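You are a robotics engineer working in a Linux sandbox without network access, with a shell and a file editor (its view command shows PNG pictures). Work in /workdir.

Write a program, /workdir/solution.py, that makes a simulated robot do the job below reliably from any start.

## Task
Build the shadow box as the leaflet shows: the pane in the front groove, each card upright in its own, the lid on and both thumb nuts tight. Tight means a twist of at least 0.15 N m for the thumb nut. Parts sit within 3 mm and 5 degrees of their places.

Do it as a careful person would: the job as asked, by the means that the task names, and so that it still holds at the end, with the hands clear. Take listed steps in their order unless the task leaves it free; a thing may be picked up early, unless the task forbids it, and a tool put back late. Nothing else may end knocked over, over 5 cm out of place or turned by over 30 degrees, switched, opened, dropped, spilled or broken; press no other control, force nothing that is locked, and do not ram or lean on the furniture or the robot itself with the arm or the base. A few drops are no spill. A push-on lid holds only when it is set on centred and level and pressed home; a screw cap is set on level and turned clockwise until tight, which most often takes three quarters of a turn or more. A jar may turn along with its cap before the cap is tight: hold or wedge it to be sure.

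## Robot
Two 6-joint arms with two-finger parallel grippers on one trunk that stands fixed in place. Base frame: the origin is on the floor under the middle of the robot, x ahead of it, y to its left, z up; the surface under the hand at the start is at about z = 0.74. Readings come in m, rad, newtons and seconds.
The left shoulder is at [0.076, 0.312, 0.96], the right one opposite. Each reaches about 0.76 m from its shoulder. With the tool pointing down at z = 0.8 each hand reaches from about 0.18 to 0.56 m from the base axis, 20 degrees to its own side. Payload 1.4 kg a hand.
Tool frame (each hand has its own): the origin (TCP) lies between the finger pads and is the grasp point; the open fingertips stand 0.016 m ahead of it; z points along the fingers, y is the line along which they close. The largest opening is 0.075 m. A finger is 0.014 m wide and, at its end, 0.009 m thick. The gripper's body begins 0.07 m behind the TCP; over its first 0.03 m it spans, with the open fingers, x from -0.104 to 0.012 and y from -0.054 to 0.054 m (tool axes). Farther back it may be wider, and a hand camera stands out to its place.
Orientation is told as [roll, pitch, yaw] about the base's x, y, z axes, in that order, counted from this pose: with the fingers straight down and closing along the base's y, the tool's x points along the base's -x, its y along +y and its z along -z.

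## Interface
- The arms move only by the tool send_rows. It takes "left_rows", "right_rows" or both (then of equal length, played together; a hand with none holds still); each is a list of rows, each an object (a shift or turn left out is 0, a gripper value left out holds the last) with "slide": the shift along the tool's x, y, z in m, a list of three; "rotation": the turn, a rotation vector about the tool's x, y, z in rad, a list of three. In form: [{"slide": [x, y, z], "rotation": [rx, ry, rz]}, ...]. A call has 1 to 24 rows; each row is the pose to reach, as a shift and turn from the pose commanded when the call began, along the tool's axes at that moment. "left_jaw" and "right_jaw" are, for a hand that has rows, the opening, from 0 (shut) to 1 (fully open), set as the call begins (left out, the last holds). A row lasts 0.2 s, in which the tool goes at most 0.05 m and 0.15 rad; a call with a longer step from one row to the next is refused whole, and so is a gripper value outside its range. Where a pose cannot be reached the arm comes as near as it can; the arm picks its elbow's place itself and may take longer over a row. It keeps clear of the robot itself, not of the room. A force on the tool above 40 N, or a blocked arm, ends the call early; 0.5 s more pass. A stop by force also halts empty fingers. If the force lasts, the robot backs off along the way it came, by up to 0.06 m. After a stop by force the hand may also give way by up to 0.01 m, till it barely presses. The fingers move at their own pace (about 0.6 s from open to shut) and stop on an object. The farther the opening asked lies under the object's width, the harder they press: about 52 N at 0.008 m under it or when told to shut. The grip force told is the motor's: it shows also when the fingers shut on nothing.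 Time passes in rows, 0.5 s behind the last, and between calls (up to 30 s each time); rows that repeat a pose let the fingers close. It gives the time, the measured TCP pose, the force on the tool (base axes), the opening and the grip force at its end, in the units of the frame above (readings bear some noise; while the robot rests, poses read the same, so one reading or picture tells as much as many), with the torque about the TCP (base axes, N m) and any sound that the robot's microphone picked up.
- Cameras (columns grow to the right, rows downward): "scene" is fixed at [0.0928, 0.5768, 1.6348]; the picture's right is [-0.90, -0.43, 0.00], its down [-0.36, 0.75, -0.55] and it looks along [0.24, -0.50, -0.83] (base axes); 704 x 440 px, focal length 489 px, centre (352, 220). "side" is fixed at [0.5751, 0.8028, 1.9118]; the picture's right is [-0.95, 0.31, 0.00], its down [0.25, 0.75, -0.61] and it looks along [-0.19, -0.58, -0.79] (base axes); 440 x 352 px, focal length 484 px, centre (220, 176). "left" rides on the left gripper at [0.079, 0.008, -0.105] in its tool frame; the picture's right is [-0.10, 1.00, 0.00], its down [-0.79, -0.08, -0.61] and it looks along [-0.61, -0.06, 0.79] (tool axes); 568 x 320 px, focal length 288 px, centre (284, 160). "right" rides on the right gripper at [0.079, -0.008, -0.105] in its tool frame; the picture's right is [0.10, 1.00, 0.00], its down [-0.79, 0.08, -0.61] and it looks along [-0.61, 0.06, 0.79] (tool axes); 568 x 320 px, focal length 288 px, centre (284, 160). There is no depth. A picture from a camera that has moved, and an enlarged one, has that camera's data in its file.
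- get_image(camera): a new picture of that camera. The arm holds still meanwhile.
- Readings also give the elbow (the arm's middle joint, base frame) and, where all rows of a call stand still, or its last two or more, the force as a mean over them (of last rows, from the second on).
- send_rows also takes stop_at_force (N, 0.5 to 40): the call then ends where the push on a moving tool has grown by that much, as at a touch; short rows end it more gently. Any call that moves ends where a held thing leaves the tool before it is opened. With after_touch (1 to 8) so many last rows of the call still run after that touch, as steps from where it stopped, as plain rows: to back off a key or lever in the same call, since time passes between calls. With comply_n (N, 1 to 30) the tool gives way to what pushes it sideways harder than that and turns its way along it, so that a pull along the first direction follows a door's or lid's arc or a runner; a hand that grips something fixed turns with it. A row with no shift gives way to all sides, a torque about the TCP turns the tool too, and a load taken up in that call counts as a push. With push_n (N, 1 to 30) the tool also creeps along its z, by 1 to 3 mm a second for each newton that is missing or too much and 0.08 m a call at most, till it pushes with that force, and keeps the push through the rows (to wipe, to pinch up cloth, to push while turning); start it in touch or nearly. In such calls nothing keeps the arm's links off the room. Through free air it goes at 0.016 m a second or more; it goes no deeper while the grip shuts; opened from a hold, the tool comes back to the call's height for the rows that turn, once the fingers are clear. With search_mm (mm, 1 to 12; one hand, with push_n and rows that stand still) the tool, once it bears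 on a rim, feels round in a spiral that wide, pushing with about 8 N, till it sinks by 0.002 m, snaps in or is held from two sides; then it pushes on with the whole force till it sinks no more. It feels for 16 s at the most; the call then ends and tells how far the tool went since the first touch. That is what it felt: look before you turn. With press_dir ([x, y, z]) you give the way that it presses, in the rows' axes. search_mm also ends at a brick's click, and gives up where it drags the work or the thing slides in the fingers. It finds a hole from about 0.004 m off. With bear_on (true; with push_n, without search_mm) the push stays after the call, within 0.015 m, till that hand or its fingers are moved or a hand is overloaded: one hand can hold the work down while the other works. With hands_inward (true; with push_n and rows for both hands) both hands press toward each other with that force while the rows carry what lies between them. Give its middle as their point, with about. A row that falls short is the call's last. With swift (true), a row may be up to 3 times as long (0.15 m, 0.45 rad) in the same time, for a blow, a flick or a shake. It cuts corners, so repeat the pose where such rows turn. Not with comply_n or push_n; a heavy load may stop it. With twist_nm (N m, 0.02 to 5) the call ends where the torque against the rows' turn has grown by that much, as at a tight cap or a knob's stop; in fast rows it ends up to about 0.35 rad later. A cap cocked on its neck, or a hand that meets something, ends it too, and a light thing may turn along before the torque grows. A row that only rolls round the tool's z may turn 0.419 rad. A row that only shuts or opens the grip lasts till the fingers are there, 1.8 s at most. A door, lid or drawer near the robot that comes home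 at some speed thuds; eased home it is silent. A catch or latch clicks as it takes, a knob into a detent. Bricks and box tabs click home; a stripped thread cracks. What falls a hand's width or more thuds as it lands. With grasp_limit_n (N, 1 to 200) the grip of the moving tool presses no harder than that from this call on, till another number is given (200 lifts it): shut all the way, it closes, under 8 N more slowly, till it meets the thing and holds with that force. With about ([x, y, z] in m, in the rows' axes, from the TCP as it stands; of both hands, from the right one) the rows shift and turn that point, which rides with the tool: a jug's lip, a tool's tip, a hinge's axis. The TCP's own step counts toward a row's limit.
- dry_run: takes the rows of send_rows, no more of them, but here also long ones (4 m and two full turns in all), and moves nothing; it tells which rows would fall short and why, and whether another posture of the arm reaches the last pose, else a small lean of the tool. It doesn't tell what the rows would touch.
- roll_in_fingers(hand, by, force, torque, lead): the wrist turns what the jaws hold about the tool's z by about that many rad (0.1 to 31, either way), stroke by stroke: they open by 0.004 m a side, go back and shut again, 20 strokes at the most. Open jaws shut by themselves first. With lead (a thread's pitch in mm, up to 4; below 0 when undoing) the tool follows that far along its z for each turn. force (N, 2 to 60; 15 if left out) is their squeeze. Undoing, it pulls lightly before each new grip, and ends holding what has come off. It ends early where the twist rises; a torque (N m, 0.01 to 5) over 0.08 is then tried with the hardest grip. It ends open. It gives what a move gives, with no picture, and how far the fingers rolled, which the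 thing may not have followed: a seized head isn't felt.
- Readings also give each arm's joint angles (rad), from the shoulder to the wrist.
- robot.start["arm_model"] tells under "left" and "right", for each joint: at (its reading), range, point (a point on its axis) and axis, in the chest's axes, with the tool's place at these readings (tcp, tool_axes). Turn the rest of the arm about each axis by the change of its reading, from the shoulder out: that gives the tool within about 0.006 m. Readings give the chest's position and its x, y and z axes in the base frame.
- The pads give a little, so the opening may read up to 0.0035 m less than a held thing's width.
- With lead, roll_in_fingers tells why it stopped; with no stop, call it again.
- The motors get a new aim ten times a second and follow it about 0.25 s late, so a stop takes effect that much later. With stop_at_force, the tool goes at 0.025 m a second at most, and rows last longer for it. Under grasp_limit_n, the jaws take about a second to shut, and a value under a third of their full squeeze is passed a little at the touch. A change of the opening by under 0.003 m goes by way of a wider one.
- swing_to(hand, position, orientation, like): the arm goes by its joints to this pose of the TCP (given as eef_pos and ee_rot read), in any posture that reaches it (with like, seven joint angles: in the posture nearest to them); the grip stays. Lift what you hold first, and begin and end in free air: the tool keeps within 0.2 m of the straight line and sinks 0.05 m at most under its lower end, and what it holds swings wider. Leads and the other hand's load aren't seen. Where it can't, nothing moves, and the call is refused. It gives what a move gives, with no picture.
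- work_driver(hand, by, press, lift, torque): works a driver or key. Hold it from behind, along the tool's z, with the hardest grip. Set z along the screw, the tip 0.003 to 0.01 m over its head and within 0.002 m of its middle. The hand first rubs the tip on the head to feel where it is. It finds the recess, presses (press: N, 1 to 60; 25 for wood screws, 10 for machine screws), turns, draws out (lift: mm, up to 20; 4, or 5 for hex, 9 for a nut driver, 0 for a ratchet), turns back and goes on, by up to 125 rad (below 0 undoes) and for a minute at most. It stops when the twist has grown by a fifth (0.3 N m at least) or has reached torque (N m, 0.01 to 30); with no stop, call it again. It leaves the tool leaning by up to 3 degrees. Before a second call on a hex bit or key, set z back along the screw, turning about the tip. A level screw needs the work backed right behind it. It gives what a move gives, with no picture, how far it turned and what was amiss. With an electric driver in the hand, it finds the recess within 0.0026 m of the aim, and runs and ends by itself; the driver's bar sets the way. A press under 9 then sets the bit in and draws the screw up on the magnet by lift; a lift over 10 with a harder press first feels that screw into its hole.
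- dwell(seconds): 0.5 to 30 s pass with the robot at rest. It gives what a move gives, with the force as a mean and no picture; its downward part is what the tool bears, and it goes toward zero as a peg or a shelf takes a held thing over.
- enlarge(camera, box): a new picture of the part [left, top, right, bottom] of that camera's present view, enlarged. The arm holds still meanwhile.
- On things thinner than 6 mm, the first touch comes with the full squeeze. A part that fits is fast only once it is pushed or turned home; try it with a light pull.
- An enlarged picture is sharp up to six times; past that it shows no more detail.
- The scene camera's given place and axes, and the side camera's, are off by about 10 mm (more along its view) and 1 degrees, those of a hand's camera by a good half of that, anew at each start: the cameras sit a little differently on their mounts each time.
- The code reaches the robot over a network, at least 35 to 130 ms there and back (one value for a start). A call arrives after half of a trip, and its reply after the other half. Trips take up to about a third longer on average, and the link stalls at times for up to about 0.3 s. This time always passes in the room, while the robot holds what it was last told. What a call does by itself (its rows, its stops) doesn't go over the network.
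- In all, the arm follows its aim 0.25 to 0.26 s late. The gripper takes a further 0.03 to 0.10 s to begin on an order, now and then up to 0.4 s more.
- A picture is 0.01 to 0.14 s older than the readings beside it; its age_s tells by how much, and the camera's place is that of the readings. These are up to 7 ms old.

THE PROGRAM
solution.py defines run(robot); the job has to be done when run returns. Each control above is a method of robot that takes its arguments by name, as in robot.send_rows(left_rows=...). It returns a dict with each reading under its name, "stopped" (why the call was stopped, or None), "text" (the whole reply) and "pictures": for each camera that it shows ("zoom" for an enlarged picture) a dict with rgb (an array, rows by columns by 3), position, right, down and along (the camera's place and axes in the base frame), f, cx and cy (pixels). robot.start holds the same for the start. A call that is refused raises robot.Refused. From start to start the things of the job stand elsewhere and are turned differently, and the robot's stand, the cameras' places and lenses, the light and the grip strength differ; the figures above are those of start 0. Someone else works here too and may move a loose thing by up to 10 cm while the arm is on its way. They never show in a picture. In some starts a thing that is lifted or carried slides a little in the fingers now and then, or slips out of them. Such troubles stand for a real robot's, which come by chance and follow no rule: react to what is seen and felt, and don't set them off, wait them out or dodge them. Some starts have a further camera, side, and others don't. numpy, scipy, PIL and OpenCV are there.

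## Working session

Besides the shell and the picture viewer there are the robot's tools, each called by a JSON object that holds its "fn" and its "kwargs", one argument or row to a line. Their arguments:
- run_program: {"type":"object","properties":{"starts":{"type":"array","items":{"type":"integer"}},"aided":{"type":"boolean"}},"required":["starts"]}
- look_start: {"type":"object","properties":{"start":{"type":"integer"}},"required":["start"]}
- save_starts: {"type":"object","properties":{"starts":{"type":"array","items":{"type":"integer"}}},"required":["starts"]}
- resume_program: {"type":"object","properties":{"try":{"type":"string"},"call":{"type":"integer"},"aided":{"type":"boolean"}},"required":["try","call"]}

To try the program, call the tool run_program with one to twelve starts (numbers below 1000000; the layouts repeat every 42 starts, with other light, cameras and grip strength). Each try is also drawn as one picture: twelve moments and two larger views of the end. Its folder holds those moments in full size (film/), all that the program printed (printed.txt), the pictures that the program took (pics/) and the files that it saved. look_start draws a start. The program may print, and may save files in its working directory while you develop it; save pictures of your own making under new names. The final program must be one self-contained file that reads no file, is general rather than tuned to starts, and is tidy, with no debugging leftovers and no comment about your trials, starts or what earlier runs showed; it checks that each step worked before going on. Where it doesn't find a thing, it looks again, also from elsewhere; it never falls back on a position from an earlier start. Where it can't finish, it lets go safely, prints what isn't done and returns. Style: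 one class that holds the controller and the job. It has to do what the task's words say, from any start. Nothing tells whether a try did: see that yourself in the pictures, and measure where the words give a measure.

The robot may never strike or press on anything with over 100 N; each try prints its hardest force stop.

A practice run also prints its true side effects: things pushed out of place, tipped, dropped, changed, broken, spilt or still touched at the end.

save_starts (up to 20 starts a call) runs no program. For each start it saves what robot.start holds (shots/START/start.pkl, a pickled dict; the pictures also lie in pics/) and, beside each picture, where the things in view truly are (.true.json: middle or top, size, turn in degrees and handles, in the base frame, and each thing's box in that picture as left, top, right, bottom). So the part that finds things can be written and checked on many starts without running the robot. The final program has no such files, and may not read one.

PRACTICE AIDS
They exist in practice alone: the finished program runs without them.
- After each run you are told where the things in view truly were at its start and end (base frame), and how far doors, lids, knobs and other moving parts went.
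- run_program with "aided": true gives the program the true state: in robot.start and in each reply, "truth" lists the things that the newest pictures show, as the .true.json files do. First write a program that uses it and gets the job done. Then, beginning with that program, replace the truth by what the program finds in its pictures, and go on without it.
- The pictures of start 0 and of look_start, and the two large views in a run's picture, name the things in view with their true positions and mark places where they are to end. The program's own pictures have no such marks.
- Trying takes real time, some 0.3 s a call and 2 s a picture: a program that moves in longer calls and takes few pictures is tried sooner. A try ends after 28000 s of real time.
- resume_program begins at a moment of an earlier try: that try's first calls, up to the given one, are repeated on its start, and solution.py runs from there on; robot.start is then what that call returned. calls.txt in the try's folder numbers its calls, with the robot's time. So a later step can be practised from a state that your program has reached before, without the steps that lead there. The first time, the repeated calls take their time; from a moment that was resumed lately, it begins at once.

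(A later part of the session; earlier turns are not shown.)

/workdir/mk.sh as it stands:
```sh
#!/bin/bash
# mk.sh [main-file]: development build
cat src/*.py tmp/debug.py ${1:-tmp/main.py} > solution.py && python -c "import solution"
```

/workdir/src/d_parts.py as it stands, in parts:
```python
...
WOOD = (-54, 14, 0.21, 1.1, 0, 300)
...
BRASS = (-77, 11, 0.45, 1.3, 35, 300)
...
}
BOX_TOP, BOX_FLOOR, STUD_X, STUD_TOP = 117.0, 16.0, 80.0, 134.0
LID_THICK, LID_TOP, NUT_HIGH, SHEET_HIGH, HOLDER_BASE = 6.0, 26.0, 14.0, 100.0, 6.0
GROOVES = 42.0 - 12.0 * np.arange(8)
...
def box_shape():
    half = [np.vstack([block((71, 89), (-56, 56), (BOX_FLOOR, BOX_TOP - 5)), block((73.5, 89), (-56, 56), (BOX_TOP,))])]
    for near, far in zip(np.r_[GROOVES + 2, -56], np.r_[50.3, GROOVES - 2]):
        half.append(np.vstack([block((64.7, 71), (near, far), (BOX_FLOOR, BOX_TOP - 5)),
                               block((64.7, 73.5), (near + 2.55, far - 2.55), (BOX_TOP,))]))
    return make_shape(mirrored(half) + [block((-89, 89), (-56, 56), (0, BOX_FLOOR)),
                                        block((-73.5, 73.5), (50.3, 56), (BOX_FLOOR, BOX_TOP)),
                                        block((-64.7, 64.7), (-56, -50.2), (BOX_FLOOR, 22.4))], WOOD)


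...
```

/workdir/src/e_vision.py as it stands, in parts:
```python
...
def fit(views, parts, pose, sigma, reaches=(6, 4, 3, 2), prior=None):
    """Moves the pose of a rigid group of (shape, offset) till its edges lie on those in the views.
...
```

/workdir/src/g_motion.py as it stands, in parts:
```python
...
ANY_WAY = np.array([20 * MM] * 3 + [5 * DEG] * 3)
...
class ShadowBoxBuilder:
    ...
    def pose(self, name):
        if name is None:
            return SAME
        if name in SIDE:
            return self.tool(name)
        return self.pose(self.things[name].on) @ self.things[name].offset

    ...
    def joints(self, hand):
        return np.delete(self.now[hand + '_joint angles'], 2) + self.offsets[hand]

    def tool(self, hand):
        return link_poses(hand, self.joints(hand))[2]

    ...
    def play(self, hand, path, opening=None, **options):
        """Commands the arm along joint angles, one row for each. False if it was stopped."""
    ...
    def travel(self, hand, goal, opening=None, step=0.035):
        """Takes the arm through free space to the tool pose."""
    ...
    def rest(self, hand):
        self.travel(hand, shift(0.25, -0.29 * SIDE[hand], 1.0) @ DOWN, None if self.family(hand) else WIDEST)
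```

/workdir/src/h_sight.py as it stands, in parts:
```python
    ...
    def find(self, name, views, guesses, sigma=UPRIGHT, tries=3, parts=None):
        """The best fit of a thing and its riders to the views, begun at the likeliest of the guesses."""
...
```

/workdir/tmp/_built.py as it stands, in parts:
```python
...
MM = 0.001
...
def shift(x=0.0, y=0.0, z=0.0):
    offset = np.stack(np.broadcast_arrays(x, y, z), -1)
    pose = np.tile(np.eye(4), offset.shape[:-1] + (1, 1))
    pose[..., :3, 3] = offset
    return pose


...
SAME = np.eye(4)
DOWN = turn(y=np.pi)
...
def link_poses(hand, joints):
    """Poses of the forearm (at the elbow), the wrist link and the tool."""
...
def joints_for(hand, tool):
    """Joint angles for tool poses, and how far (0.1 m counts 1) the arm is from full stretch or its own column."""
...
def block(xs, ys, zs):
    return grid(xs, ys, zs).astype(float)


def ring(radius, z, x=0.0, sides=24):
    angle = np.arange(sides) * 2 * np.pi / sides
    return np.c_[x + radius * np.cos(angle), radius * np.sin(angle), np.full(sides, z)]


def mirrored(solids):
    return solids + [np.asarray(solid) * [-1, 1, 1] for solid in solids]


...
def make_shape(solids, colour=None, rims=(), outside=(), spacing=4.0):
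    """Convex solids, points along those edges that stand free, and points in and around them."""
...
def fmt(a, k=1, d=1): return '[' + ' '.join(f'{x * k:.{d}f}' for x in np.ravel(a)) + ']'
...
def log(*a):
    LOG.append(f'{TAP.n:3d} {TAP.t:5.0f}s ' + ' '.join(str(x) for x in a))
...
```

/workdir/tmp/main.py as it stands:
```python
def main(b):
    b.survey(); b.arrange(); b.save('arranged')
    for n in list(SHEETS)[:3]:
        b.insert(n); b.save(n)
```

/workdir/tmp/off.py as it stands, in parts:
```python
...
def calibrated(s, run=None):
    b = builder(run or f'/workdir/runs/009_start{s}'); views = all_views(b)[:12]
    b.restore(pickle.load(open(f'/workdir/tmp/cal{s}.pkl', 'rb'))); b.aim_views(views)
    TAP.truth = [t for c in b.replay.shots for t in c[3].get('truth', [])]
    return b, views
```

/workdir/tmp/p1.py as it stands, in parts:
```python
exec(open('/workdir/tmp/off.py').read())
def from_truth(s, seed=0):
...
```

```bash
cd /workdir && cut -c1-200 runs/010_start16/log.txt
```

```text
 39    53s cal 9 of 12 [0.4 0.4 0.2 -3.4 -1.1 -1.1] [-1.6 -0.0 0.8 -0.8 -0.4 -3.3]
 39    53s cal 9 of 12 [0.5 0.6 0.0 -3.6 -1.0 -1.6] [-1.9 -0.3 1.1 -1.1 -0.5 -3.1]
 45    85s   find village holder 4 share 0.43 n 1729  12.7s
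 45    85s   find pane holder 4 share 0.41 n 618  10.6s
 45    85s   find lid 4 share 0.51 n 487  2.6s
 45    85s   find first nut 4 share 0.66 n 28  1.2s
 45    85s   find second nut 4 share 0.32 n 19  1.2s
 46    85s box [0.300 -0.070 0.740] 163 err [6.0 -7.7 -0.0] -1.5 tilt 0 ['studs']
 46    85s village holder [0.485 0.185 0.732] -127 err [16.2 -11.1 -8.4] -0.7 tilt 0 ['village', 'snow', 'mountain', 'backing']
 46    85s pane holder [0.403 -0.313 0.740] -121 err [-1.5 -10.9 -0.4] -2.1 tilt 0 ['pane', 'fir', 'hill', 'sky']
 46    85s lid [0.290 0.130 0.738] 80 err [12.3 -7.8 -2.5] -2.3 tilt 0 []
 46    85s first nut [0.232 -0.218 0.739] -0 err [22.3 113.3 -0.7] 26.9 tilt 0 []
 46    85s second nut [0.516 0.091 0.740] 0 err [306.4 422.3 -0.5] 27.2 tilt 0 []
 46    85s leaflet [0.596 -0.155 0.740] -99 err [-52.1 -17.7 -0.5] -2.0 tilt 0 []
 46    85s wall -0.5100000000000001
 46    85s ==  survey real 182s cpu 66s
 46    85s ==  arranged real 182s cpu 67s
 47   119s     travel r [0.182 -0.263 0.999] left [1.5 0.4 1.7] room 0.21 free 74 w 75.1
 47   119s GRASP backing left [8 -0 100] tilt -30
 48   121s     travel l [0.537 0.135 0.893] left [1.6 -0.2 1.2] room 0.23 free 38 w 33.8
 49   121s   find village holder [49] share 0.73 n 605 [-0.9 -4.4 5.4][-0.7 -0.6 -0.5] 0.5s
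 50   123s     slide l [-0.2 2.8 -25.2] left [1.5 2.0 2.5][-0.1 0.3 0.5] F [0.3 -0.4 1.2] w 33.8
 51   124s     slide l [-1.6 1.2 -2.9] left [-0.7 -0.6 -1.4][0.2 -0.1 -0.1] F [-1.0 0.0 0.0] w 33.8
 52   125s     slide l [0.4 -0.4 1.5] left [-0.0 0.5 -0.7][0.1 -0.0 -0.1] F [-2.4 1.5 -0.9] w 33.8
 53   126s     slide l [-0.6 0.0 -23.4] left [1.4 -1.6 0.8][0.1 -0.0 0.0] F [0.0 -0.8 1.5] w 33.8
 54   127s     slide l [0.7 -1.6 -1.4] left [-1.2 0.0 -0.4][-0.0 -0.0 -0.0] F [-3.8 1.2 0.3] w 33.8
 55   128s     slide l [0.5 0.7 0.9] left [0.3 1.4 0.8][-0.3 0.2 0.0] F [1.7 -0.4 0.5] w 33.8
 56   129s     slide l [-1.1 1.0 -0.8] left [-1.0 -1.3 -2.2][0.1 0.1 -0.1] F [-2.6 1.1 -0.5] w 33.8
 57   130s     slide l [0.9 -1.0 2.4] left [0.7 1.7 1.4][-0.2 0.1 0.0] F [-3.6 2.3 -0.3] w 33.8
 58   130s     slide l [-1.3 1.1 -1.6] left [1.1 -0.5 -0.0][0.1 -0.1 0.1] F [0.0 -0.5 1.1] w 33.8
 59   131s     slide l [-0.2 -1.0 -0.5] left [0.2 -0.0 0.3][0.1 -0.1 -0.1] F [-2.8 1.6 -1.1] w 33.8
 60   133s   grasped True w 1.4
 61   134s     slide l [0.0 0.0 81.3] left [0.1 0.7 -0.2][0.0 -0.0 -0.1] F [-2.1 0.5 -1.9] w 1.4
 62   139s     travel l [0.280 -0.107 0.990] left [0.7 -0.1 2.1] room 0.36 free 33 w 1.4
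 65   139s   find box [64] share 0.63 n 323 [-1.9 -2.1 -2.8][-0.3 -0.2 -0.6] 0.3s
 65   139s   find box [65] share 0.84 n 346 [-1.3 1.2 3.3][0.9 0.1 0.5] 0.2s
 65   139s   find left [64, 65] share 0.67 n 198 [0.8 -0.7 2.5][-0.0 0.1 0.1] 0.2s
 65   139s   ALIGN True [2.8 2.8 130.6][-1.0 -0.2 0.3] mid believed [2.5 3.7 130.6] true [3.5 3.7 132.0] tilt 1
 66   142s     slide l [3.5 3.4 -25.7] left [0.6 -0.8 0.2][0.2 0.2 -0.3] F [0.4 -2.8 -0.4] w 1.4
 68   142s   find box [67] share 0.61 n 227 [1.3 -1.4 -3.0][-1.1 -0.0 -0.6] 0.3s
 68   142s   find box [68] share 0.84 n 405 [-1.6 1.0 3.7][1.2 -0.0 0.4] 0.2s
 68   142s   find left [67, 68] share 0.64 n 195 [0.2 -0.1 -0.5][-0.1 -0.1 0.3] 0.2s
 68   142s   ALIGN True [-0.2 -0.8 105.0][-0.7 0.3 -0.2] mid believed [0.1 -0.2 105.0] true [0.5 -0.2 106.0] tilt 1
 69   144s     slide l [0.4 0.1 -15.0] left [0.1 0.3 0.9][-0.1 -0.0 -0.0] F [1.1 -4.1 0.2] w 1.4
 71   144s   find box [70] share 0.69 n 203 [1.9 -0.5 -3.5][-0.8 -0.1 -0.3] 0.2s
 71   144s   find box [71] share 0.79 n 435 [-1.4 0.6 4.2][0.8 0.0 0.3] 0.2s
 71   144s   find left [70, 71] share 0.68 n 175 [0.4 -0.2 1.2][-0.0 0.2 -0.1] 0.2s
 71   144s   ALIGN True [0.2 0.5 89.0][0.1 -0.2 -0.0] mid believed [0.0 0.4 89.0] true [1.5 0.0 92.0] tilt 0
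 72   147s     slide l [-0.3 -0.1 -34.0] left [1.4 -0.2 1.0][-0.2 0.0 0.3] F [-0.2 -0.6 1.1] w 1.4
 74   147s   find box [73] share 0.70 n 211 [1.5 -0.4 -4.2][-0.8 -0.1 -0.3] 0.2s
 74   147s   find box [74] share 0.81 n 458 [-1.1 0.2 2.8][0.6 0.1 0.6] 0.2s
 74   147s   find left [73, 74] share 0.63 n 145 [-0.0 -0.0 0.1][-0.0 -0.2 0.0] 0.2s
 74   147s   ALIGN True [-1.2 0.3 58.1][0.5 0.2 -0.2] mid believed [-1.0 -0.1 58.1] true [-0.5 -0.5 61.0] tilt 1
 75   151s     slide l [-1.3 -0.7 -41.0] left [-0.0 1.1 -0.2][-0.2 -0.1 -0.1] F [-2.0 2.9 1.0] w 1.4
 77   154s     slide l [0.0 0.0 60.0] left [1.6 3.5 -4.0][-0.8 0.5 0.3] F [-0.3 1.9 -2.3] w 15.5
 77   154s ==  backing real 243s cpu 72s
 78   156s     travel l [0.259 0.093 1.044] left [0.6 0.8 0.6] room 0.27 free 100 w 74.8
 78   156s GRASP sky right [3 -0 102] tilt -10
 79   159s     travel r [0.464 -0.352 0.902] left [2.4 -0.5 0.4] room 0.40 free 40 w 33.5
 80   159s   find pane holder [80] share 0.53 n 446 [2.4 1.5 -3.4][0.3 0.4 0.5] 0.4s
 81   161s     slide r [1.8 -3.1 -33.6] left [0.8 1.2 1.5][-0.1 0.1 -0.3] F [0.6 -0.9 1.1] w 33.5
 82   162s     slide r [-1.3 0.2 -1.6] left [0.2 0.3 -1.3][-0.2 -0.2 -0.0] F [-1.7 -0.2 0.9] w 33.5
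 83   163s     slide r [-0.5 -0.2 -22.8] left [-1.3 -0.2 0.3][0.0 -0.3 0.2] F [-0.6 0.2 0.5] w 33.5
 84   164s     slide r [0.8 1.0 -0.1] left [-0.4 0.6 -0.3][-0.1 -0.0 0.2] F [-1.3 1.2 0.4] w 33.5
 85   166s   grasped True w 1.7
 86   168s     slide r [0.0 0.0 130.0] left [0.3 -0.2 -1.0][-0.0 0.0 -0.0] F [-3.0 0.0 -1.6] w 1.7
 87   172s     travel r [0.293 -0.095 0.993] left [1.9 -0.9 -0.1] room 0.20 free 32 w 1.7
 90   172s   find box [89] share 0.83 n 670 [0.5 4.0 0.4][0.4 0.4 -0.1] 0.4s
 90   172s   find box [90] share 0.68 n 461 [1.7 -3.8 -1.5][-0.9 -0.5 -0.1] 0.3s
 90   172s   find right [89, 90] share 0.51 n 139 [-3.2 -0.1 1.3][0.1 0.3 0.4] 0.2s
 90   172s   ALIGN True [-1.9 -1.6 135.2][0.6 -0.5 -0.0] mid believed [-2.4 -2.1 135.2] true [-1.4 -3.4 138.0] tilt 1
 91   175s     slide r [-3.7 -1.6 -30.2] left [0.8 0.9 -0.9][-0.4 -0.3 0.0] F [1.8 0.9 0.4] w 1.7
 92   176s     slide r [-0.6 1.1 0.8] left [0.4 -0.2 -0.0][0.2 0.1 0.0] F [1.2 1.6 0.9] w 1.7
 94   176s   find box [93] share 0.84 n 600 [-2.2 4.0 2.5][1.0 0.6 0.1] 0.4s
 94   176s   find box [94] share 0.69 n 490 [2.7 -4.2 -2.6][-1.1 -0.5 -0.0] 0.3s
 94   176s   find right [93, 94] share 0.50 n 148 [0.4 0.0 0.2][-0.1 -0.1 0.0] 0.2s
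 94   176s   ALIGN True [-1.0 -0.8 105.1][-0.2 0.1 0.0] mid believed [-0.9 -0.7 105.1] true [0.2 -1.8 108.0] tilt 0
 95   179s     slide r [-1.0 -0.2 -15.1] left [-0.1 0.8 1.3][0.1 0.2 0.1] F [0.1 -1.1 0.7] w 1.7
 97   179s   find box [96] share 0.84 n 599 [-2.7 4.1 2.7][1.1 0.5 0.0] 0.4s
 97   179s   find box [97] share 0.66 n 478 [2.5 -4.1 -2.5][-1.0 -0.5 -0.1] 0.3s
 97   179s   find right [96, 97] share 0.48 n 138 [0.2 0.0 -0.2][0.0 -0.0 -0.0] 0.2s
 97   179s   ALIGN True [0.3 0.6 91.3][-0.2 0.2 0.2] mid believed [0.5 0.8 91.3] true [1.9 -0.3 94.0] tilt 0
 98   182s     slide r [0.7 0.7 -36.3] left [-0.1 0.9 0.4][-0.1 0.1 0.1] F [-0.2 0.4 0.7] w 1.7
100   182s   find box [99] share 0.84 n 601 [-2.4 4.0 2.6][1.0 0.5 0.1] 0.3s
100   182s   find box [100] share 0.51 n 325 [4.1 -0.4 -0.0][0.8 -1.1 0.1] 0.3s
100   182s   find right [99, 100] share 0.49 n 118 [-0.8 0.1 -1.5][1.2 0.3 -1.0] 0.2s
100   182s   ALIGN True [-0.9 2.0 53.6][-0.3 0.4 0.5] mid believed [-0.6 2.3 53.6] true [1.9 -0.3 58.0] tilt 0
101   186s     slide r [-0.3 1.6 -36.6] left [-0.3 1.3 0.4][-0.2 0.1 0.5] F [0.1 -1.7 2.0] w 1.7
103   189s     slide r [0.0 0.0 60.0] left [0.8 -2.5 -2.0][0.2 0.2 -0.2] F [-0.9 -1.4 -0.5] w 16.7
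103   189s ==  sky real 301s cpu 78s
104   193s     travel r [0.249 -0.277 1.003] left [0.5 1.1 0.7] room 0.10 free 82 w 75.0
104   193s GRASP mountain left [5 -0 101] tilt -20
105   197s     travel l [0.499 0.169 0.899] left [2.2 0.6 0.9] room 0.31 free 39 w 34.2
106   197s   find village holder [106] share 0.72 n 638 [-0.4 -1.6 -3.0][-0.2 0.0 0.1] 0.5s
107   199s     slide l [1.4 1.7 -33.1] left [0.1 0.0 1.1][0.0 0.1 0.1] F [-0.6 -1.0 -0.1] w 34.2
108   200s     slide l [0.2 0.3 -25.1] left [0.1 1.0 0.3][-0.0 0.1 0.1] F [-1.5 0.2 0.6] w 34.2
109   201s     slide l [-0.8 0.6 -0.3] left [0.8 -0.5 -0.8][0.1 0.1 0.1] F [1.0 -0.4 -0.3] w 34.2
110   202s     slide l [-0.2 -1.1 0.5] left [-0.0 -0.2 -0.5][0.1 0.1 0.0] F [-0.8 -0.1 0.1] w 34.2
111   203s   grasped True w 1.6
112   206s     slide l [0.0 0.0 113.8] left [0.8 -0.2 -0.4][-0.1 0.0 0.1] F [-2.4 0.9 -2.1] w 1.6
113   209s     travel l [0.293 -0.081 0.993] left [-0.9 -1.0 1.7] room 0.19 free 21 w 1.6
116   210s   find box [115] share 0.40 n 311 [-3.3 -4.5 -2.4][-2.3 1.1 -0.4] 0.5s
116   210s   find box [116] share 0.81 n 433 [-1.3 2.1 0.5][1.0 -0.2 0.2] 0.4s
116   210s   find left [115, 116] share 0.53 n 284 [2.1 -0.8 5.4][0.0 0.1 0.1] 0.3s
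116   210s   ALIGN True [3.4 0.7 130.1][1.1 -1.0 0.3] mid believed [2.5 -0.3 130.1] true [3.0 0.5 131.0] tilt 1
117   213s     slide l [0.9 -2.0 -25.1] left [-0.8 0.2 1.1][-0.4 -0.6 0.1] F [0.8 -0.7 1.0] w 1.6
118   214s     slide l [1.1 -0.1 -0.8] left [-0.8 -0.9 -1.0][0.4 0.2 -0.2] F [1.7 -1.2 0.8] w 1.6
119   215s     slide l [0.1 -1.0 1.2] left [-0.5 -0.4 -0.5][0.2 0.1 -0.1] F [1.2 0.4 -0.8] w 1.6
121   215s   find box [120] share 0.41 n 243 [1.3 -1.8 -0.5][-0.8 0.2 -0.3] 0.5s
121   215s   find box [121] share 0.76 n 439 [-1.0 3.2 1.2][1.0 -0.1 0.5] 0.4s
121   215s   find left [120, 121] share 0.55 n 289 [0.4 -0.1 -0.1][-0.0 0.0 0.1] 0.3s
121   215s   ALIGN True [0.0 -1.9 103.6][-0.5 0.0 -0.3] mid believed [0.0 -1.5 103.6] true [0.4 -1.2 105.0] tilt 1
122   218s     slide l [-0.3 -1.2 -13.6] left [0.7 0.3 0.8][-0.1 0.1 -0.3] F [0.9 -0.8 1.3] w 1.6
124   218s   find box [123] share 0.47 n 240 [1.1 -3.3 -1.0][-1.1 0.1 -0.3] 0.5s
124   218s   find box [124] share 0.78 n 469 [-1.4 3.6 1.4][1.2 -0.1 0.3] 0.4s
124   218s   find left [123, 124] share 0.50 n 240 [-0.2 -0.1 0.1][-0.2 0.0 0.1] 0.3s
124   218s   ALIGN True [-0.3 -0.1 90.6][-0.3 0.0 -0.4] mid believed [-0.3 0.2 90.6] true [0.8 1.0 92.0] tilt 0
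125   222s     slide l [-0.3 0.0 -35.6] left [0.4 -0.5 1.2][0.2 0.1 -0.1] F [0.2 -0.7 0.9] w 1.6
127   222s   find box [126] share 0.47 n 268 [1.5 -3.3 -1.5][-1.0 -0.0 -0.5] 0.5s
127   222s   find box [127] share 0.73 n 488 [-1.5 2.0 1.2][0.8 0.1 0.7] 0.4s
127   222s   find left [126, 127] share 0.49 n 222 [0.6 -0.1 0.6][-0.1 -0.1 0.1] 0.3s
127   222s   ALIGN True [-0.1 0.2 55.9][-0.1 0.1 -0.3] mid believed [0.0 0.3 55.9] true [0.8 1.0 58.0] tilt 0
128   225s     slide l [0.3 -0.2 -38.9] left [1.1 -1.0 0.9][0.1 0.0 0.1] F [-0.6 -0.8 1.4] w 1.6
130   228s     slide l [0.0 0.0 60.0] left [-1.3 1.2 -2.4][-0.2 -0.0 -0.2] F [-0.7 0.2 -1.4] w 16.4
130   228s ==  mountain real 372s cpu 86s
130   228s end real 372s cpu 86s
```

View /workdir/runs/010_start16/film.png

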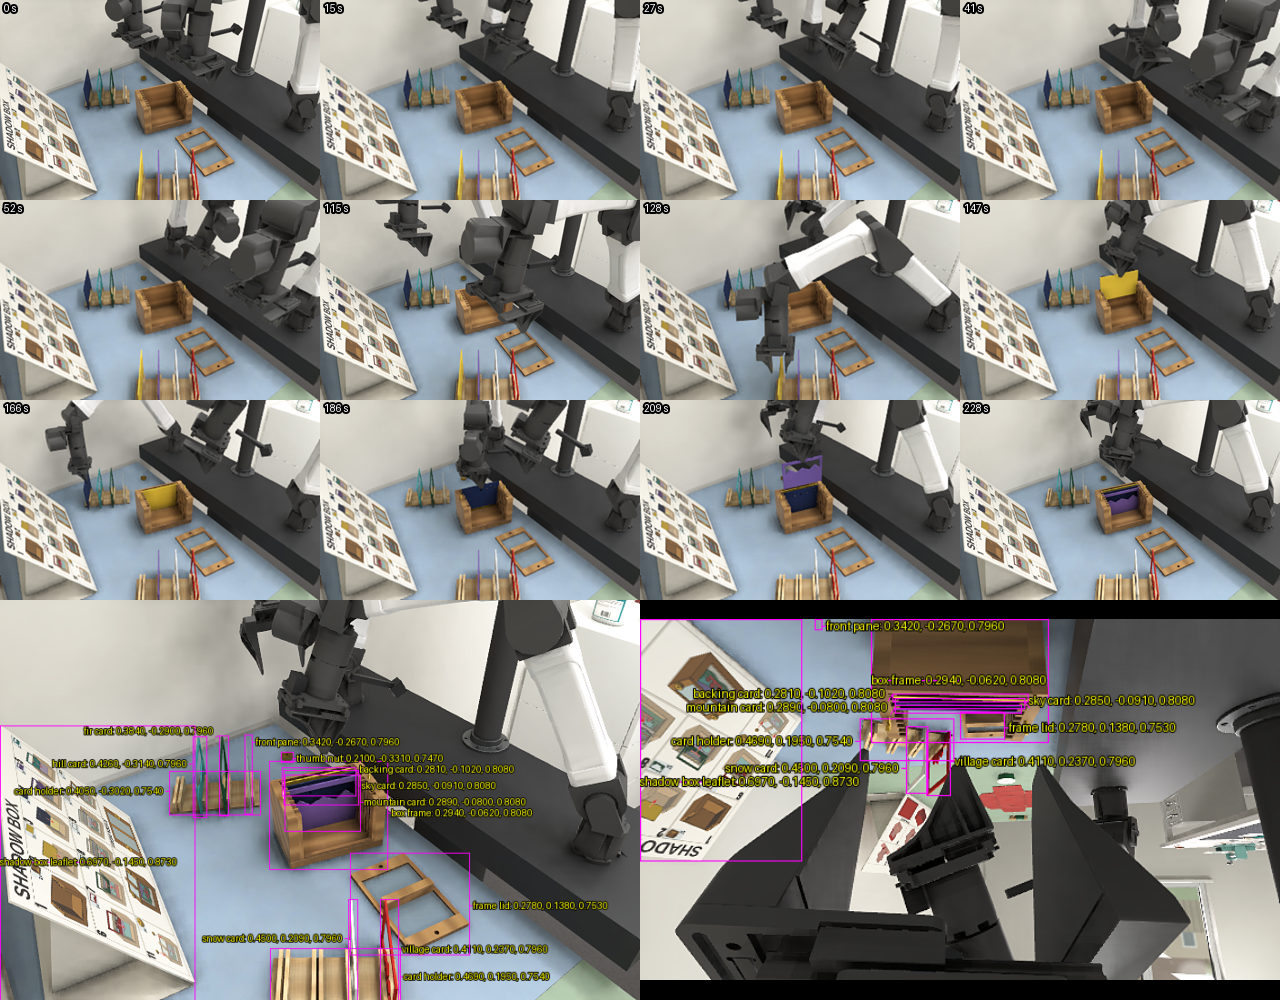

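```bash
cd /workdir && cut -c1-200 runs/010_start19/log.txt | awk '/survey/{f=1} f' | grep -v 'find box\|find left\|find right' | head -75
```

```text
 45    82s ==  survey real 183s cpu 69s
 45    82s SHOVE village holder [-8.4 -33.8 0.0][0.0 0.0 10.0]
 45    82s GRASP village holder left [-0 -24 102] tilt -0
 46   116s     travel l [0.497 0.154 0.892] left [-0.8 0.3 -1.8] room 0.23 free 39 w 34.3
 47   116s   find village holder [47] share 0.69 n 747 [-0.0 -0.2 4.0][0.5 -0.0 -0.6] 0.6s
 48   118s     slide l [-1.7 0.8 -29.0] left [-2.1 0.3 -3.4][-0.6 -0.1 -0.1] F [4.2 -1.1 0.9] w 34.3
 49   119s     slide l [0.2 -2.1 3.4] left [-0.1 0.2 -0.4][0.0 0.1 -0.3] F [2.4 -1.2 -0.9] w 34.3
 50   120s     slide l [0.2 -0.1 -23.6] left [1.2 -0.7 2.4][0.4 0.2 -0.4] F [0.4 -0.7 1.3] w 34.3
 51   121s     slide l [-0.6 1.3 -2.4] left [-0.6 0.9 -0.9][-0.1 -0.0 -0.0] F [-3.3 0.7 -0.7] w 34.3
 52   122s     slide l [0.8 -0.7 0.9] left [0.9 -0.6 0.2][0.1 0.0 -0.1] F [-2.5 1.3 0.2] w 34.3
 53   123s     slide l [-0.5 0.9 -0.2] left [-0.0 -0.8 0.2][0.1 0.0 0.0] F [-1.3 1.7 0.2] w 34.3
 54   124s   grasped True w 1.5
 55   125s     slide l [0.0 0.0 0.0] left [-0.2 0.5 0.0][-0.1 -0.0 0.0] F [-2.9 1.4 -0.4] w 1.5
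 56   126s     slide l [-32.7 6.2 1.8] left [1.0 -4.9 -0.3][1.0 0.1 -0.5] F [3.9 -1.6 -1.9] w 1.5
 57   127s     slide l [-5.0 0.5 0.2] left [-0.2 0.2 -0.1][-0.0 0.0 0.2] F [3.4 -1.9 -0.2] w 1.5
 59   130s     slide l [0.0 0.0 70.0] left [1.5 -0.8 -1.1][0.2 0.1 -0.0] F [-0.2 -0.4 -0.8] w 33.5
 60   130s   find village holder [60] share 0.79 n 774 [2.0 2.0 -1.4][-0.1 0.3 -0.1] 0.6s
 60   130s   shoved, off [1.9 1.8 -1.4][-0.1 0.3 0.1] err [-8.1 14.6 -1.4] 1.5 tilt 0
 60   130s SHOVE pane holder [2.2 -16.4 0.0][0.0 0.0 -10.0]
 60   130s GRASP pane holder right [0 -24 102] tilt -0
 61   136s     travel r [0.497 -0.241 0.891] left [1.5 2.1 -3.0] room 0.25 free 39 w 33.5
 62   136s   find pane holder [62] share 0.58 n 640 [-0.3 -3.5 1.9][-0.3 1.2 0.5] 0.5s
 63   137s     slide r [-1.8 0.4 -32.0] left [1.2 1.0 -1.7][-0.0 -0.4 -0.0] F [-0.3 0.1 0.5] w 33.5
 64   138s     slide r [-1.2 -1.1 1.8] left [0.3 0.7 -2.3][0.2 -0.0 0.1] F [1.9 0.1 -0.1] w 33.5
 65   139s     slide r [-0.7 -0.3 2.3] left [-0.3 0.3 -0.3][0.2 0.1 0.0] F [2.1 1.1 0.7] w 33.5
 66   140s     slide r [-0.3 0.4 -23.7] left [-1.4 -1.4 1.3][0.1 0.1 -0.0] F [0.7 0.3 0.4] w 33.5
 67   141s     slide r [1.5 1.2 -1.3] left [1.3 0.8 -0.0][-0.5 0.2 0.3] F [-4.0 -0.5 0.7] w 33.5
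 68   142s     slide r [-0.9 -1.2 0.0] left [1.3 0.6 1.3][-0.1 0.1 0.2] F [-1.9 -0.2 0.1] w 33.5
 69   143s     slide r [-0.8 -1.2 -1.3] left [-0.6 -2.0 -1.2][0.2 -0.0 -0.0] F [3.6 0.4 0.5] w 33.5
 70   144s     slide r [2.0 0.3 1.2] left [0.7 1.5 1.5][-0.2 0.1 -0.0] F [-3.2 -1.4 -1.0] w 33.5
 71   144s     slide r [-1.5 -0.5 -1.5] left [-0.1 -2.3 -1.9][0.3 -0.2 0.1] F [1.3 1.2 0.7] w 33.5
 72   145s     slide r [2.3 -0.2 1.9] left [-0.6 0.3 -0.1][-0.0 0.1 -0.2] F [3.4 0.9 0.1] w 33.5
 73   147s   grasped True w 1.5
 74   148s     slide r [0.0 0.0 0.0] left [0.0 0.0 0.0][0.0 0.0 0.0] F [-0.2 0.6 0.2] w 1.5
 75   150s     slide r [-12.6 5.2 4.6] left [1.4 2.6 -0.3][-0.5 -0.0 0.8] F [0.5 -0.2 -0.5] w 1.5
 76   150s     slide r [-2.9 -0.5 0.3] left [1.2 1.6 0.2][-0.5 0.2 0.1] F [3.1 0.7 1.1] w 1.5
 78   153s     slide r [0.0 0.0 70.0] left [-0.7 -3.0 -3.3][0.4 -0.2 -0.2] F [1.8 -0.2 -1.2] w 33.6
 79   153s   find pane holder [79] share 0.66 n 683 [1.0 1.3 -3.6][-0.3 -0.6 0.9] 0.4s
 79   153s   shoved, off [-1.7 3.7 -3.6][-0.3 -0.6 1.1] err [3.4 10.8 -3.6] 2.4 tilt 0
 79   153s ==  arranged real 240s cpu 75s
 80   157s     travel r [0.227 -0.213 1.039] left [-2.5 0.9 1.0] room 0.10 free 100 w 75.0
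 80   157s GRASP backing left [-8 0 100] tilt -30
 81   159s     travel l [0.560 0.176 0.899] left [-2.4 -0.1 1.8] room 0.17 free 37 w 33.5
 82   159s   find village holder [82] share 0.70 n 628 [-1.1 11.2 3.9][1.1 -0.4 0.1] 0.5s
 83   160s     slide l [6.4 2.7 -24.0] left [-0.2 3.8 -1.2][-0.5 -0.2 0.2] F [6.0 -1.0 -0.4] w 33.5
 84   161s     slide l [3.7 0.8 1.2] left [0.6 -2.0 2.8][0.2 0.2 -0.5] F [-5.7 0.8 -0.2] w 33.5
 85   162s     slide l [-1.8 -1.0 -2.8] left [-2.0 1.8 -3.1][-0.3 0.2 -0.2] F [5.3 0.0 0.2] w 33.5
 86   163s     slide l [1.7 0.0 3.7] left [1.6 -2.2 3.1][0.6 0.5 -0.4] F [-4.0 1.0 -0.9] w 33.5
 87   164s     slide l [-2.1 -0.4 -3.5] left [2.1 1.1 0.7][-0.1 0.0 0.2] F [-5.7 0.7 -1.6] w 33.5
 88   164s     slide l [1.0 1.6 -1.7] left [-0.9 -0.7 1.2][-0.1 -0.0 0.4] F [-4.5 0.5 -1.8] w 33.5
 89   166s     slide l [-0.6 -1.4 -24.6] left [-1.0 1.5 -1.5][-0.2 -0.1 -0.1] F [4.2 -0.5 0.9] w 33.5
 90   167s     slide l [1.4 0.0 1.8] left [-0.4 -1.2 0.3][0.1 -0.1 0.0] F [1.5 0.8 0.9] w 33.5
 91   168s     slide l [-1.1 -0.6 -0.0] left [-0.3 1.8 -2.4][-0.4 -0.2 0.0] F [4.8 -0.9 0.2] w 33.5
 92   168s     slide l [1.7 1.0 2.2] left [0.6 -1.5 1.8][0.2 -0.0 0.1] F [-4.1 -0.2 0.4] w 33.5
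 93   169s     slide l [-1.5 -0.5 -1.8] left [-1.4 1.3 -2.3][-0.2 -0.2 0.3] F [5.0 -0.5 0.0] w 33.5
 94   170s     slide l [1.3 0.1 2.7] left [1.8 -0.3 1.0][0.3 0.2 -0.1] F [-3.2 0.4 -0.6] w 33.5
 95   171s     slide l [-0.3 1.0 -1.8] left [1.1 -1.0 1.7][0.4 0.3 -0.2] F [-0.8 0.4 -0.3] w 33.5
 96   172s   grasped True w 1.2
 97   174s     slide l [0.0 0.0 70.4] left [1.8 -5.6 -1.8][1.8 0.5 -1.2] F [-4.6 0.7 -2.2] w 1.2
 98   178s     travel l [0.283 -0.049 0.990] left [0.9 -0.8 1.4] room 0.66 free 29 w 1.4
101   179s   ALIGN True [-3.2 -3.9 121.4][-0.5 1.1 0.1] mid believed [-2.2 -3.5 121.4] true [-2.0 -4.0 123.0] tilt 1
102   182s     slide l [3.0 -1.1 -16.6] left [-0.6 -0.6 -0.3][0.3 -0.2 0.3] F [1.5 -3.5 1.0] w 1.4
103   182s     slide l [-0.6 -0.4 0.5] left [-0.3 -0.1 -1.1][0.1 0.0 0.1] F [0.9 -1.9 -0.3] w 1.4
104   183s     slide l [-0.1 0.3 1.1] left [-0.1 -0.1 -0.7][0.1 0.1 0.0] F [-0.2 0.0 -1.1] w 1.4
106   183s   ALIGN True [1.0 -0.3 104.6][0.1 0.0 0.1] mid believed [1.0 -0.4 104.6] true [1.0 -0.0 106.0] tilt 0
107   185s     slide l [0.5 1.0 -14.6] left [0.5 0.6 2.7][0.2 0.1 0.1] F [0.2 -1.2 -0.1] w 1.4
109   185s   ALIGN True [-0.2 0.1 93.3][0.4 0.0 0.2] mid believed [-0.2 -0.2 93.3] true [0.0 -0.0 95.0] tilt 0
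110   188s     slide l [0.4 -0.3 -38.3] left [0.4 0.7 1.0][-0.4 -0.1 -0.0] F [0.8 0.3 1.8] w 1.4
112   188s   ALIGN True [-0.2 -0.1 56.5][-0.4 -0.1 0.0] mid believed [-0.2 0.2 56.5] true [0.0 -0.0 58.0] tilt 1
113   192s     slide l [-0.7 -0.5 -39.5] left [-0.6 1.1 -0.8][-0.5 -0.0 0.2] F [0.5 -1.1 1.1] w 1.4
115   194s     slide l [0.0 0.0 60.0] left [1.2 -2.7 -0.9][0.2 0.3 0.1] F [-0.7 0.4 -2.4] w 16.5
115   194s ==  backing real 303s cpu 81s
116   197s     travel l [0.164 0.095 1.005] left [-2.9 -0.6 0.3] room 0.51 free 94 w 74.7
116   197s GRASP sky right [8 -0 100] tilt -30
117   200s     travel r [0.576 -0.273 0.897] left [-0.1 -2.8 -1.7] room 0.15 free 41 w 34.4
```

```bash
cd /workdir && cat > tmp/o7.py <<'EOF'
exec(open('/workdir/tmp/off.py').read())
os.chdir('/tmp')
def box2(bottom,floor,top,stud,lip):
    half = [np.vstack([block((71, 89), (-56, 56), (floor, top - 5)), block((73.5, 89), (-56, 56), (top,))])]
    for near, far in zip(np.r_[GROOVES + 2, -56], np.r_[50.3, GROOVES - 2]):
        half.append(np.vstack([block((64.7, 71), (near, far), (floor, top - 5)), block((64.7, 73.5), (near + 2.55, far - 2.55), (top,))]))
    bx= make_shape(mirrored(half) + [block((-89, 89), (-56, 56), (bottom, floor)), block((-73.5, 73.5), (50.3, 56), (floor, top)), block((-64.7, 64.7), (-56, -50.2), (floor, lip))], WOOD)
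    st = np.vstack([ring(3, top, STUD_X, 12), ring(3, stud - 1, STUD_X, 12), ring(2, stud, STUD_X, 12)])
    return [(bx,SAME),(make_shape(mirrored([st]), BRASS, spacing=3.0),SAME)]
V=[]
for s in (2,9,19):
    b, views = calibrated(s)
    for v in views:
        f=b.find('box',[v],b.pose('box')[None],ANY_WAY,0)
        if f.share>.7: V.append((v,f.pose))
print(len(V))
for p in [(2,18,119,136,24.4),(0,18,119,136,24.4),(1,18,119,136,24.4),(3,18,119,136,24.4),(2,17,119,136,24.4),(2,19,119,136,24.4),(2,18,119,135,24.4),(2,18,119,137,24.4),(0,18,118,136,24),(1,18,118,136,24),(0,16,117,136,22.4)]:
    parts=box2(*p); F=[fit([v],parts,P@shift(z=-.002),ANY_WAY,(3,2,2)) for v,P in V]
    print(p, round(np.mean([f.share for f in F]),4), round(np.mean([f.count for f in F]),1),flush=True)
EOF
python tmp/o7.py
```

```text
27
(2, 18, 119, 136, 24.4) 0.7784 521.2
(0, 18, 119, 136, 24.4) 0.7679 514.6
(1, 18, 119, 136, 24.4) 0.7751 519.2
(3, 18, 119, 136, 24.4) 0.7781 521.0
(2, 17, 119, 136, 24.4) 0.7766 520.1
(2, 19, 119, 136, 24.4) 0.7778 521.0
(2, 18, 119, 135, 24.4) 0.7767 520.1
(2, 18, 119, 137, 24.4) 0.7746 521.6
(0, 18, 118, 136, 24) 0.7699 518.7
(1, 18, 118, 136, 24) 0.7741 521.4
(0, 16, 117, 136, 22.4) 0.7709 519.1
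```

```bash
cd /workdir && python - <<'EOF'
def sub(path, a, b, n=1):
    s = open(path).read(); assert a in s, (path, a); open(path, 'w').write(s.replace(a, b, n))
sub('src/d_parts.py', "117.0, 16.0, 80.0, 134.0", "119.0, 18.0, 80.0, 136.0")
sub('src/d_parts.py', "(0, BOX_FLOOR)),", "(2, BOX_FLOOR)),")
sub('src/d_parts.py', "(BOX_FLOOR, 22.4)", "(BOX_FLOOR, 24.4)")
EOF
cat > tmp/m_step.py <<'EOF'
def main(b):
    b.unseen = []
    for hand, at in (('left', (0.52, 0.2, 0.93)), ('right', (0.33, -0.1, 0.95))):
        b.travel(hand, shift(*at) @ DOWN)
        def rep(tag):
            lead = b.aim[hand] - b.joints(hand)
            log(tag, 'pos', fmt(b.tool(hand)[:3, 3] - at, 1e3), 'aim', fmt(link_poses(hand, b.aim[hand])[2][:3, 3] - at, 1e3), 'lead mrad', fmt(lead, 1e3, 0), 'F', fmt(b.now[hand + '_ft_force']))
        rep('travel')
        for k in range(3):
            b.play(hand, [b.aim[hand]]); rep('hold')
        b.now = b.robot.dwell(seconds=2); rep('dwell')
        p = np.array(at, float)
        for d in [(0, 0, -1)] * 3 + [(0, 0, 1)] * 4 + [(0, 0, 0)] + [(2, 0, 0)] * 2 + [(-2, 0, 0)] * 3 + [(0, 0, 0)] + [(0, 1.5, 0)] * 2 + [(0, -1.5, 0)] * 3:
            p = p + np.array(d) * MM
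            b.play(hand, [joints_for(hand, shift(*p) @ DOWN)[0]]); rep(str(d).ljust(12))
        b.rest(hand)
EOF
./mk.sh tmp/m_step.py
```

```text
(no output)
```

{"fn": "run_program", "kwargs": {
  "starts": [19],
  "aided": true
}}

```text
start 19: the program ran to its end; ended at 0 s after 0 calls; force stops 0; side effects: none; picture: runs/011_start19/film.png
truly, at the start (base frame, m): box frame middle [0.326, -0.064, 0.808], turned 90.0 degrees; front pane middle [0.443, -0.244, 0.796], turned -99.0 degrees; snow card middle [0.503, 0.139, 0.796], turned -97.0 degrees; fir card middle [0.491, -0.251, 0.796], turned -99.0 degrees; village card middle [0.455, 0.145, 0.796], turned -97.0 degrees; hill card middle [0.538, -0.259, 0.796], turned -99.0 degrees; mountain card middle [0.55, 0.133, 0.796], turned -97.0 degrees; sky card middle [0.585, -0.267, 0.796], turned -99.0 degrees; backing card middle [0.598, 0.128, 0.796], turned -97.0 degrees; frame lid middle [0.32, 0.207, 0.753], turned -95.0 degrees; thumb nut middle [0.349, -0.209, 0.747], turned 47.0 degrees; thumb nut middle [0.329, -0.299, 0.747], turned 85.0 degrees; ribbon reel middle [0.335, 0.505, 0.749], turned -80.0 degrees; card holder middle [0.514, -0.255, 0.754], turned -99.0 degrees; red mailer right inner wall middle [0.343, 0.635, 0.741], turned to -0.0 degrees (shut 90.0, open 0.0); red mailer right wall top middle [0.343, 0.665, 0.741], turned to -0.0 degrees (shut 90.0, open 0.0)
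truly, at the end (base frame, m): box frame middle [0.326, -0.064, 0.808], turned 90.0 degrees; front pane middle [0.443, -0.244, 0.796], turned -99.0 degrees; snow card middle [0.503, 0.139, 0.796], turned -97.0 degrees; fir card middle [0.491, -0.251, 0.796], turned -99.0 degrees; village card middle [0.455, 0.145, 0.796], turned -97.0 degrees; hill card middle [0.538, -0.259, 0.796], turned -99.0 degrees; mountain card middle [0.55, 0.133, 0.796], turned -97.0 degrees; sky card middle [0.585, -0.267, 0.796], turned -99.0 degrees; backing card middle [0.598, 0.128, 0.796], turned -97.0 degrees; frame lid middle [0.32, 0.207, 0.753], turned -95.0 degrees; thumb nut middle [0.349, -0.209, 0.747], turned 47.0 degrees; thumb nut middle [0.329, -0.299, 0.747], turned 85.0 degrees; ribbon reel middle [0.335, 0.505, 0.749], turned -80.0 degrees; card holder middle [0.514, -0.255, 0.754], turned -99.0 degrees; red mailer right inner wall middle [0.343, 0.635, 0.741], turned to -0.0 degrees (shut 90.0, open 0.0); red mailer right wall top middle [0.343, 0.665, 0.741], turned to -0.0 degrees (shut 90.0, open 0.0)
truly, parts that move: red mailer right inner wall turns from 90 (shut) to 0 (open) degrees: -0 at the start, -0 to -0 on the way, -0 at the end; red mailer right wall top turns from 90 (shut) to 0 (open) degrees: -0 at the start, -0 to -0 on the way, -0 at the end
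Traceback (most recent call last):
  File "solution.py", line 1339, in run
    main(Debug(TAP))
    ~~~~^^^^^^^^^^^^
  File "solution.py", line 1347, in main
    b.travel(hand, shift(*at) @ DOWN)
    ~~~~~~~~^^^^^^^^^^^^^^^^^^^^^^^^^
  File "solution.py", line 1307, in travel
    r = super().travel(hand, goal, *a, **kw)
  File "solution.py", line 779, in travel
    raise Stuck(f'the {hand} arm cannot reach where it has to go')
<run_path>.Stuck: the left arm cannot reach where it has to go
```

```bash
cd /workdir && cut -c1-150 runs/011_start19/log.txt
```

```text
  0     0s Traceback (most recent call last):
  File "solution.py", line 1339, in run
    main(Debug(TAP))
    ~~~~^^^^^^^^^^^^
  File "solution.py", line 1347, in main
    b.travel(hand, shift(*at) @ DOWN)
    ~~~~~~~~^^^^^^^^^^^^^^^^^^^^^^^^^
  File "solution.py", line 1307, in travel
    r = super().travel(hand, goal, *a, **kw)
  File "solution.py", line 779, in travel
    raise Stuck(f'the {hand} arm cannot reach where it has to go')
<run_path>.Stuck: the left arm cannot reach where it has to go

  0     0s end real 0s cpu 1s
```

```bash
cd /workdir && sed -i 's/(0.52, 0.2, 0.93)/(0.46, 0.22, 0.93)/' tmp/m_step.py && ./mk.sh tmp/m_step.py
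```

```text
(no output)
```

{"fn": "run_program", "kwargs": {
  "starts": [19],
  "aided": true
}}

```text
start 19: the program ran to its end; ended at 47 s after 50 calls; force stops 0; side effects: none; picture: runs/012_start19/film.png
truly, at the start (base frame, m): box frame middle [0.326, -0.064, 0.808], turned 90.0 degrees; front pane middle [0.443, -0.244, 0.796], turned -99.0 degrees; snow card middle [0.503, 0.139, 0.796], turned -97.0 degrees; fir card middle [0.491, -0.251, 0.796], turned -99.0 degrees; village card middle [0.455, 0.145, 0.796], turned -97.0 degrees; hill card middle [0.538, -0.259, 0.796], turned -99.0 degrees; mountain card middle [0.55, 0.133, 0.796], turned -97.0 degrees; sky card middle [0.585, -0.267, 0.796], turned -99.0 degrees; backing card middle [0.598, 0.128, 0.796], turned -97.0 degrees; frame lid middle [0.32, 0.207, 0.753], turned -95.0 degrees; thumb nut middle [0.349, -0.209, 0.747], turned 47.0 degrees; thumb nut middle [0.329, -0.299, 0.747], turned 85.0 degrees; ribbon reel middle [0.335, 0.505, 0.749], turned -80.0 degrees; card holder middle [0.514, -0.255, 0.754], turned -99.0 degrees; red mailer right inner wall middle [0.343, 0.635, 0.741], turned to -0.0 degrees (shut 90.0, open 0.0); red mailer right wall top middle [0.343, 0.665, 0.741], turned to -0.0 degrees (shut 90.0, open 0.0)
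truly, at the end (base frame, m): box frame middle [0.326, -0.064, 0.808], turned 90.0 degrees; front pane middle [0.443, -0.244, 0.796], turned -99.0 degrees; snow card middle [0.503, 0.139, 0.796], turned -97.0 degrees; fir card middle [0.491, -0.251, 0.796], turned -99.0 degrees; village card middle [0.455, 0.145, 0.796], turned -97.0 degrees; hill card middle [0.538, -0.259, 0.796], turned -99.0 degrees; mountain card middle [0.55, 0.133, 0.796], turned -97.0 degrees; sky card middle [0.585, -0.267, 0.796], turned -99.0 degrees; backing card middle [0.598, 0.128, 0.796], turned -97.0 degrees; frame lid middle [0.32, 0.207, 0.753], turned -95.0 degrees; thumb nut middle [0.349, -0.209, 0.747], turned 47.0 degrees; thumb nut middle [0.329, -0.299, 0.747], turned 85.0 degrees; ribbon reel middle [0.335, 0.505, 0.749], turned -80.0 degrees; card holder middle [0.514, -0.255, 0.754], turned -99.0 degrees; card holder middle [0.527, 0.136, 0.754], turned -97.0 degrees; red mailer right inner wall middle [0.343, 0.635, 0.741], turned to -0.0 degrees (shut 90.0, open 0.0)
truly, parts that move: red mailer right inner wall turns from 90 (shut) to 0 (open) degrees: -0 at the start, -0 to -0 on the way, -0 at the end; red mailer right wall top turns from 90 (shut) to 0 (open) degrees: -0 at the start, -0 to -0 on the way, -0 at the end
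```

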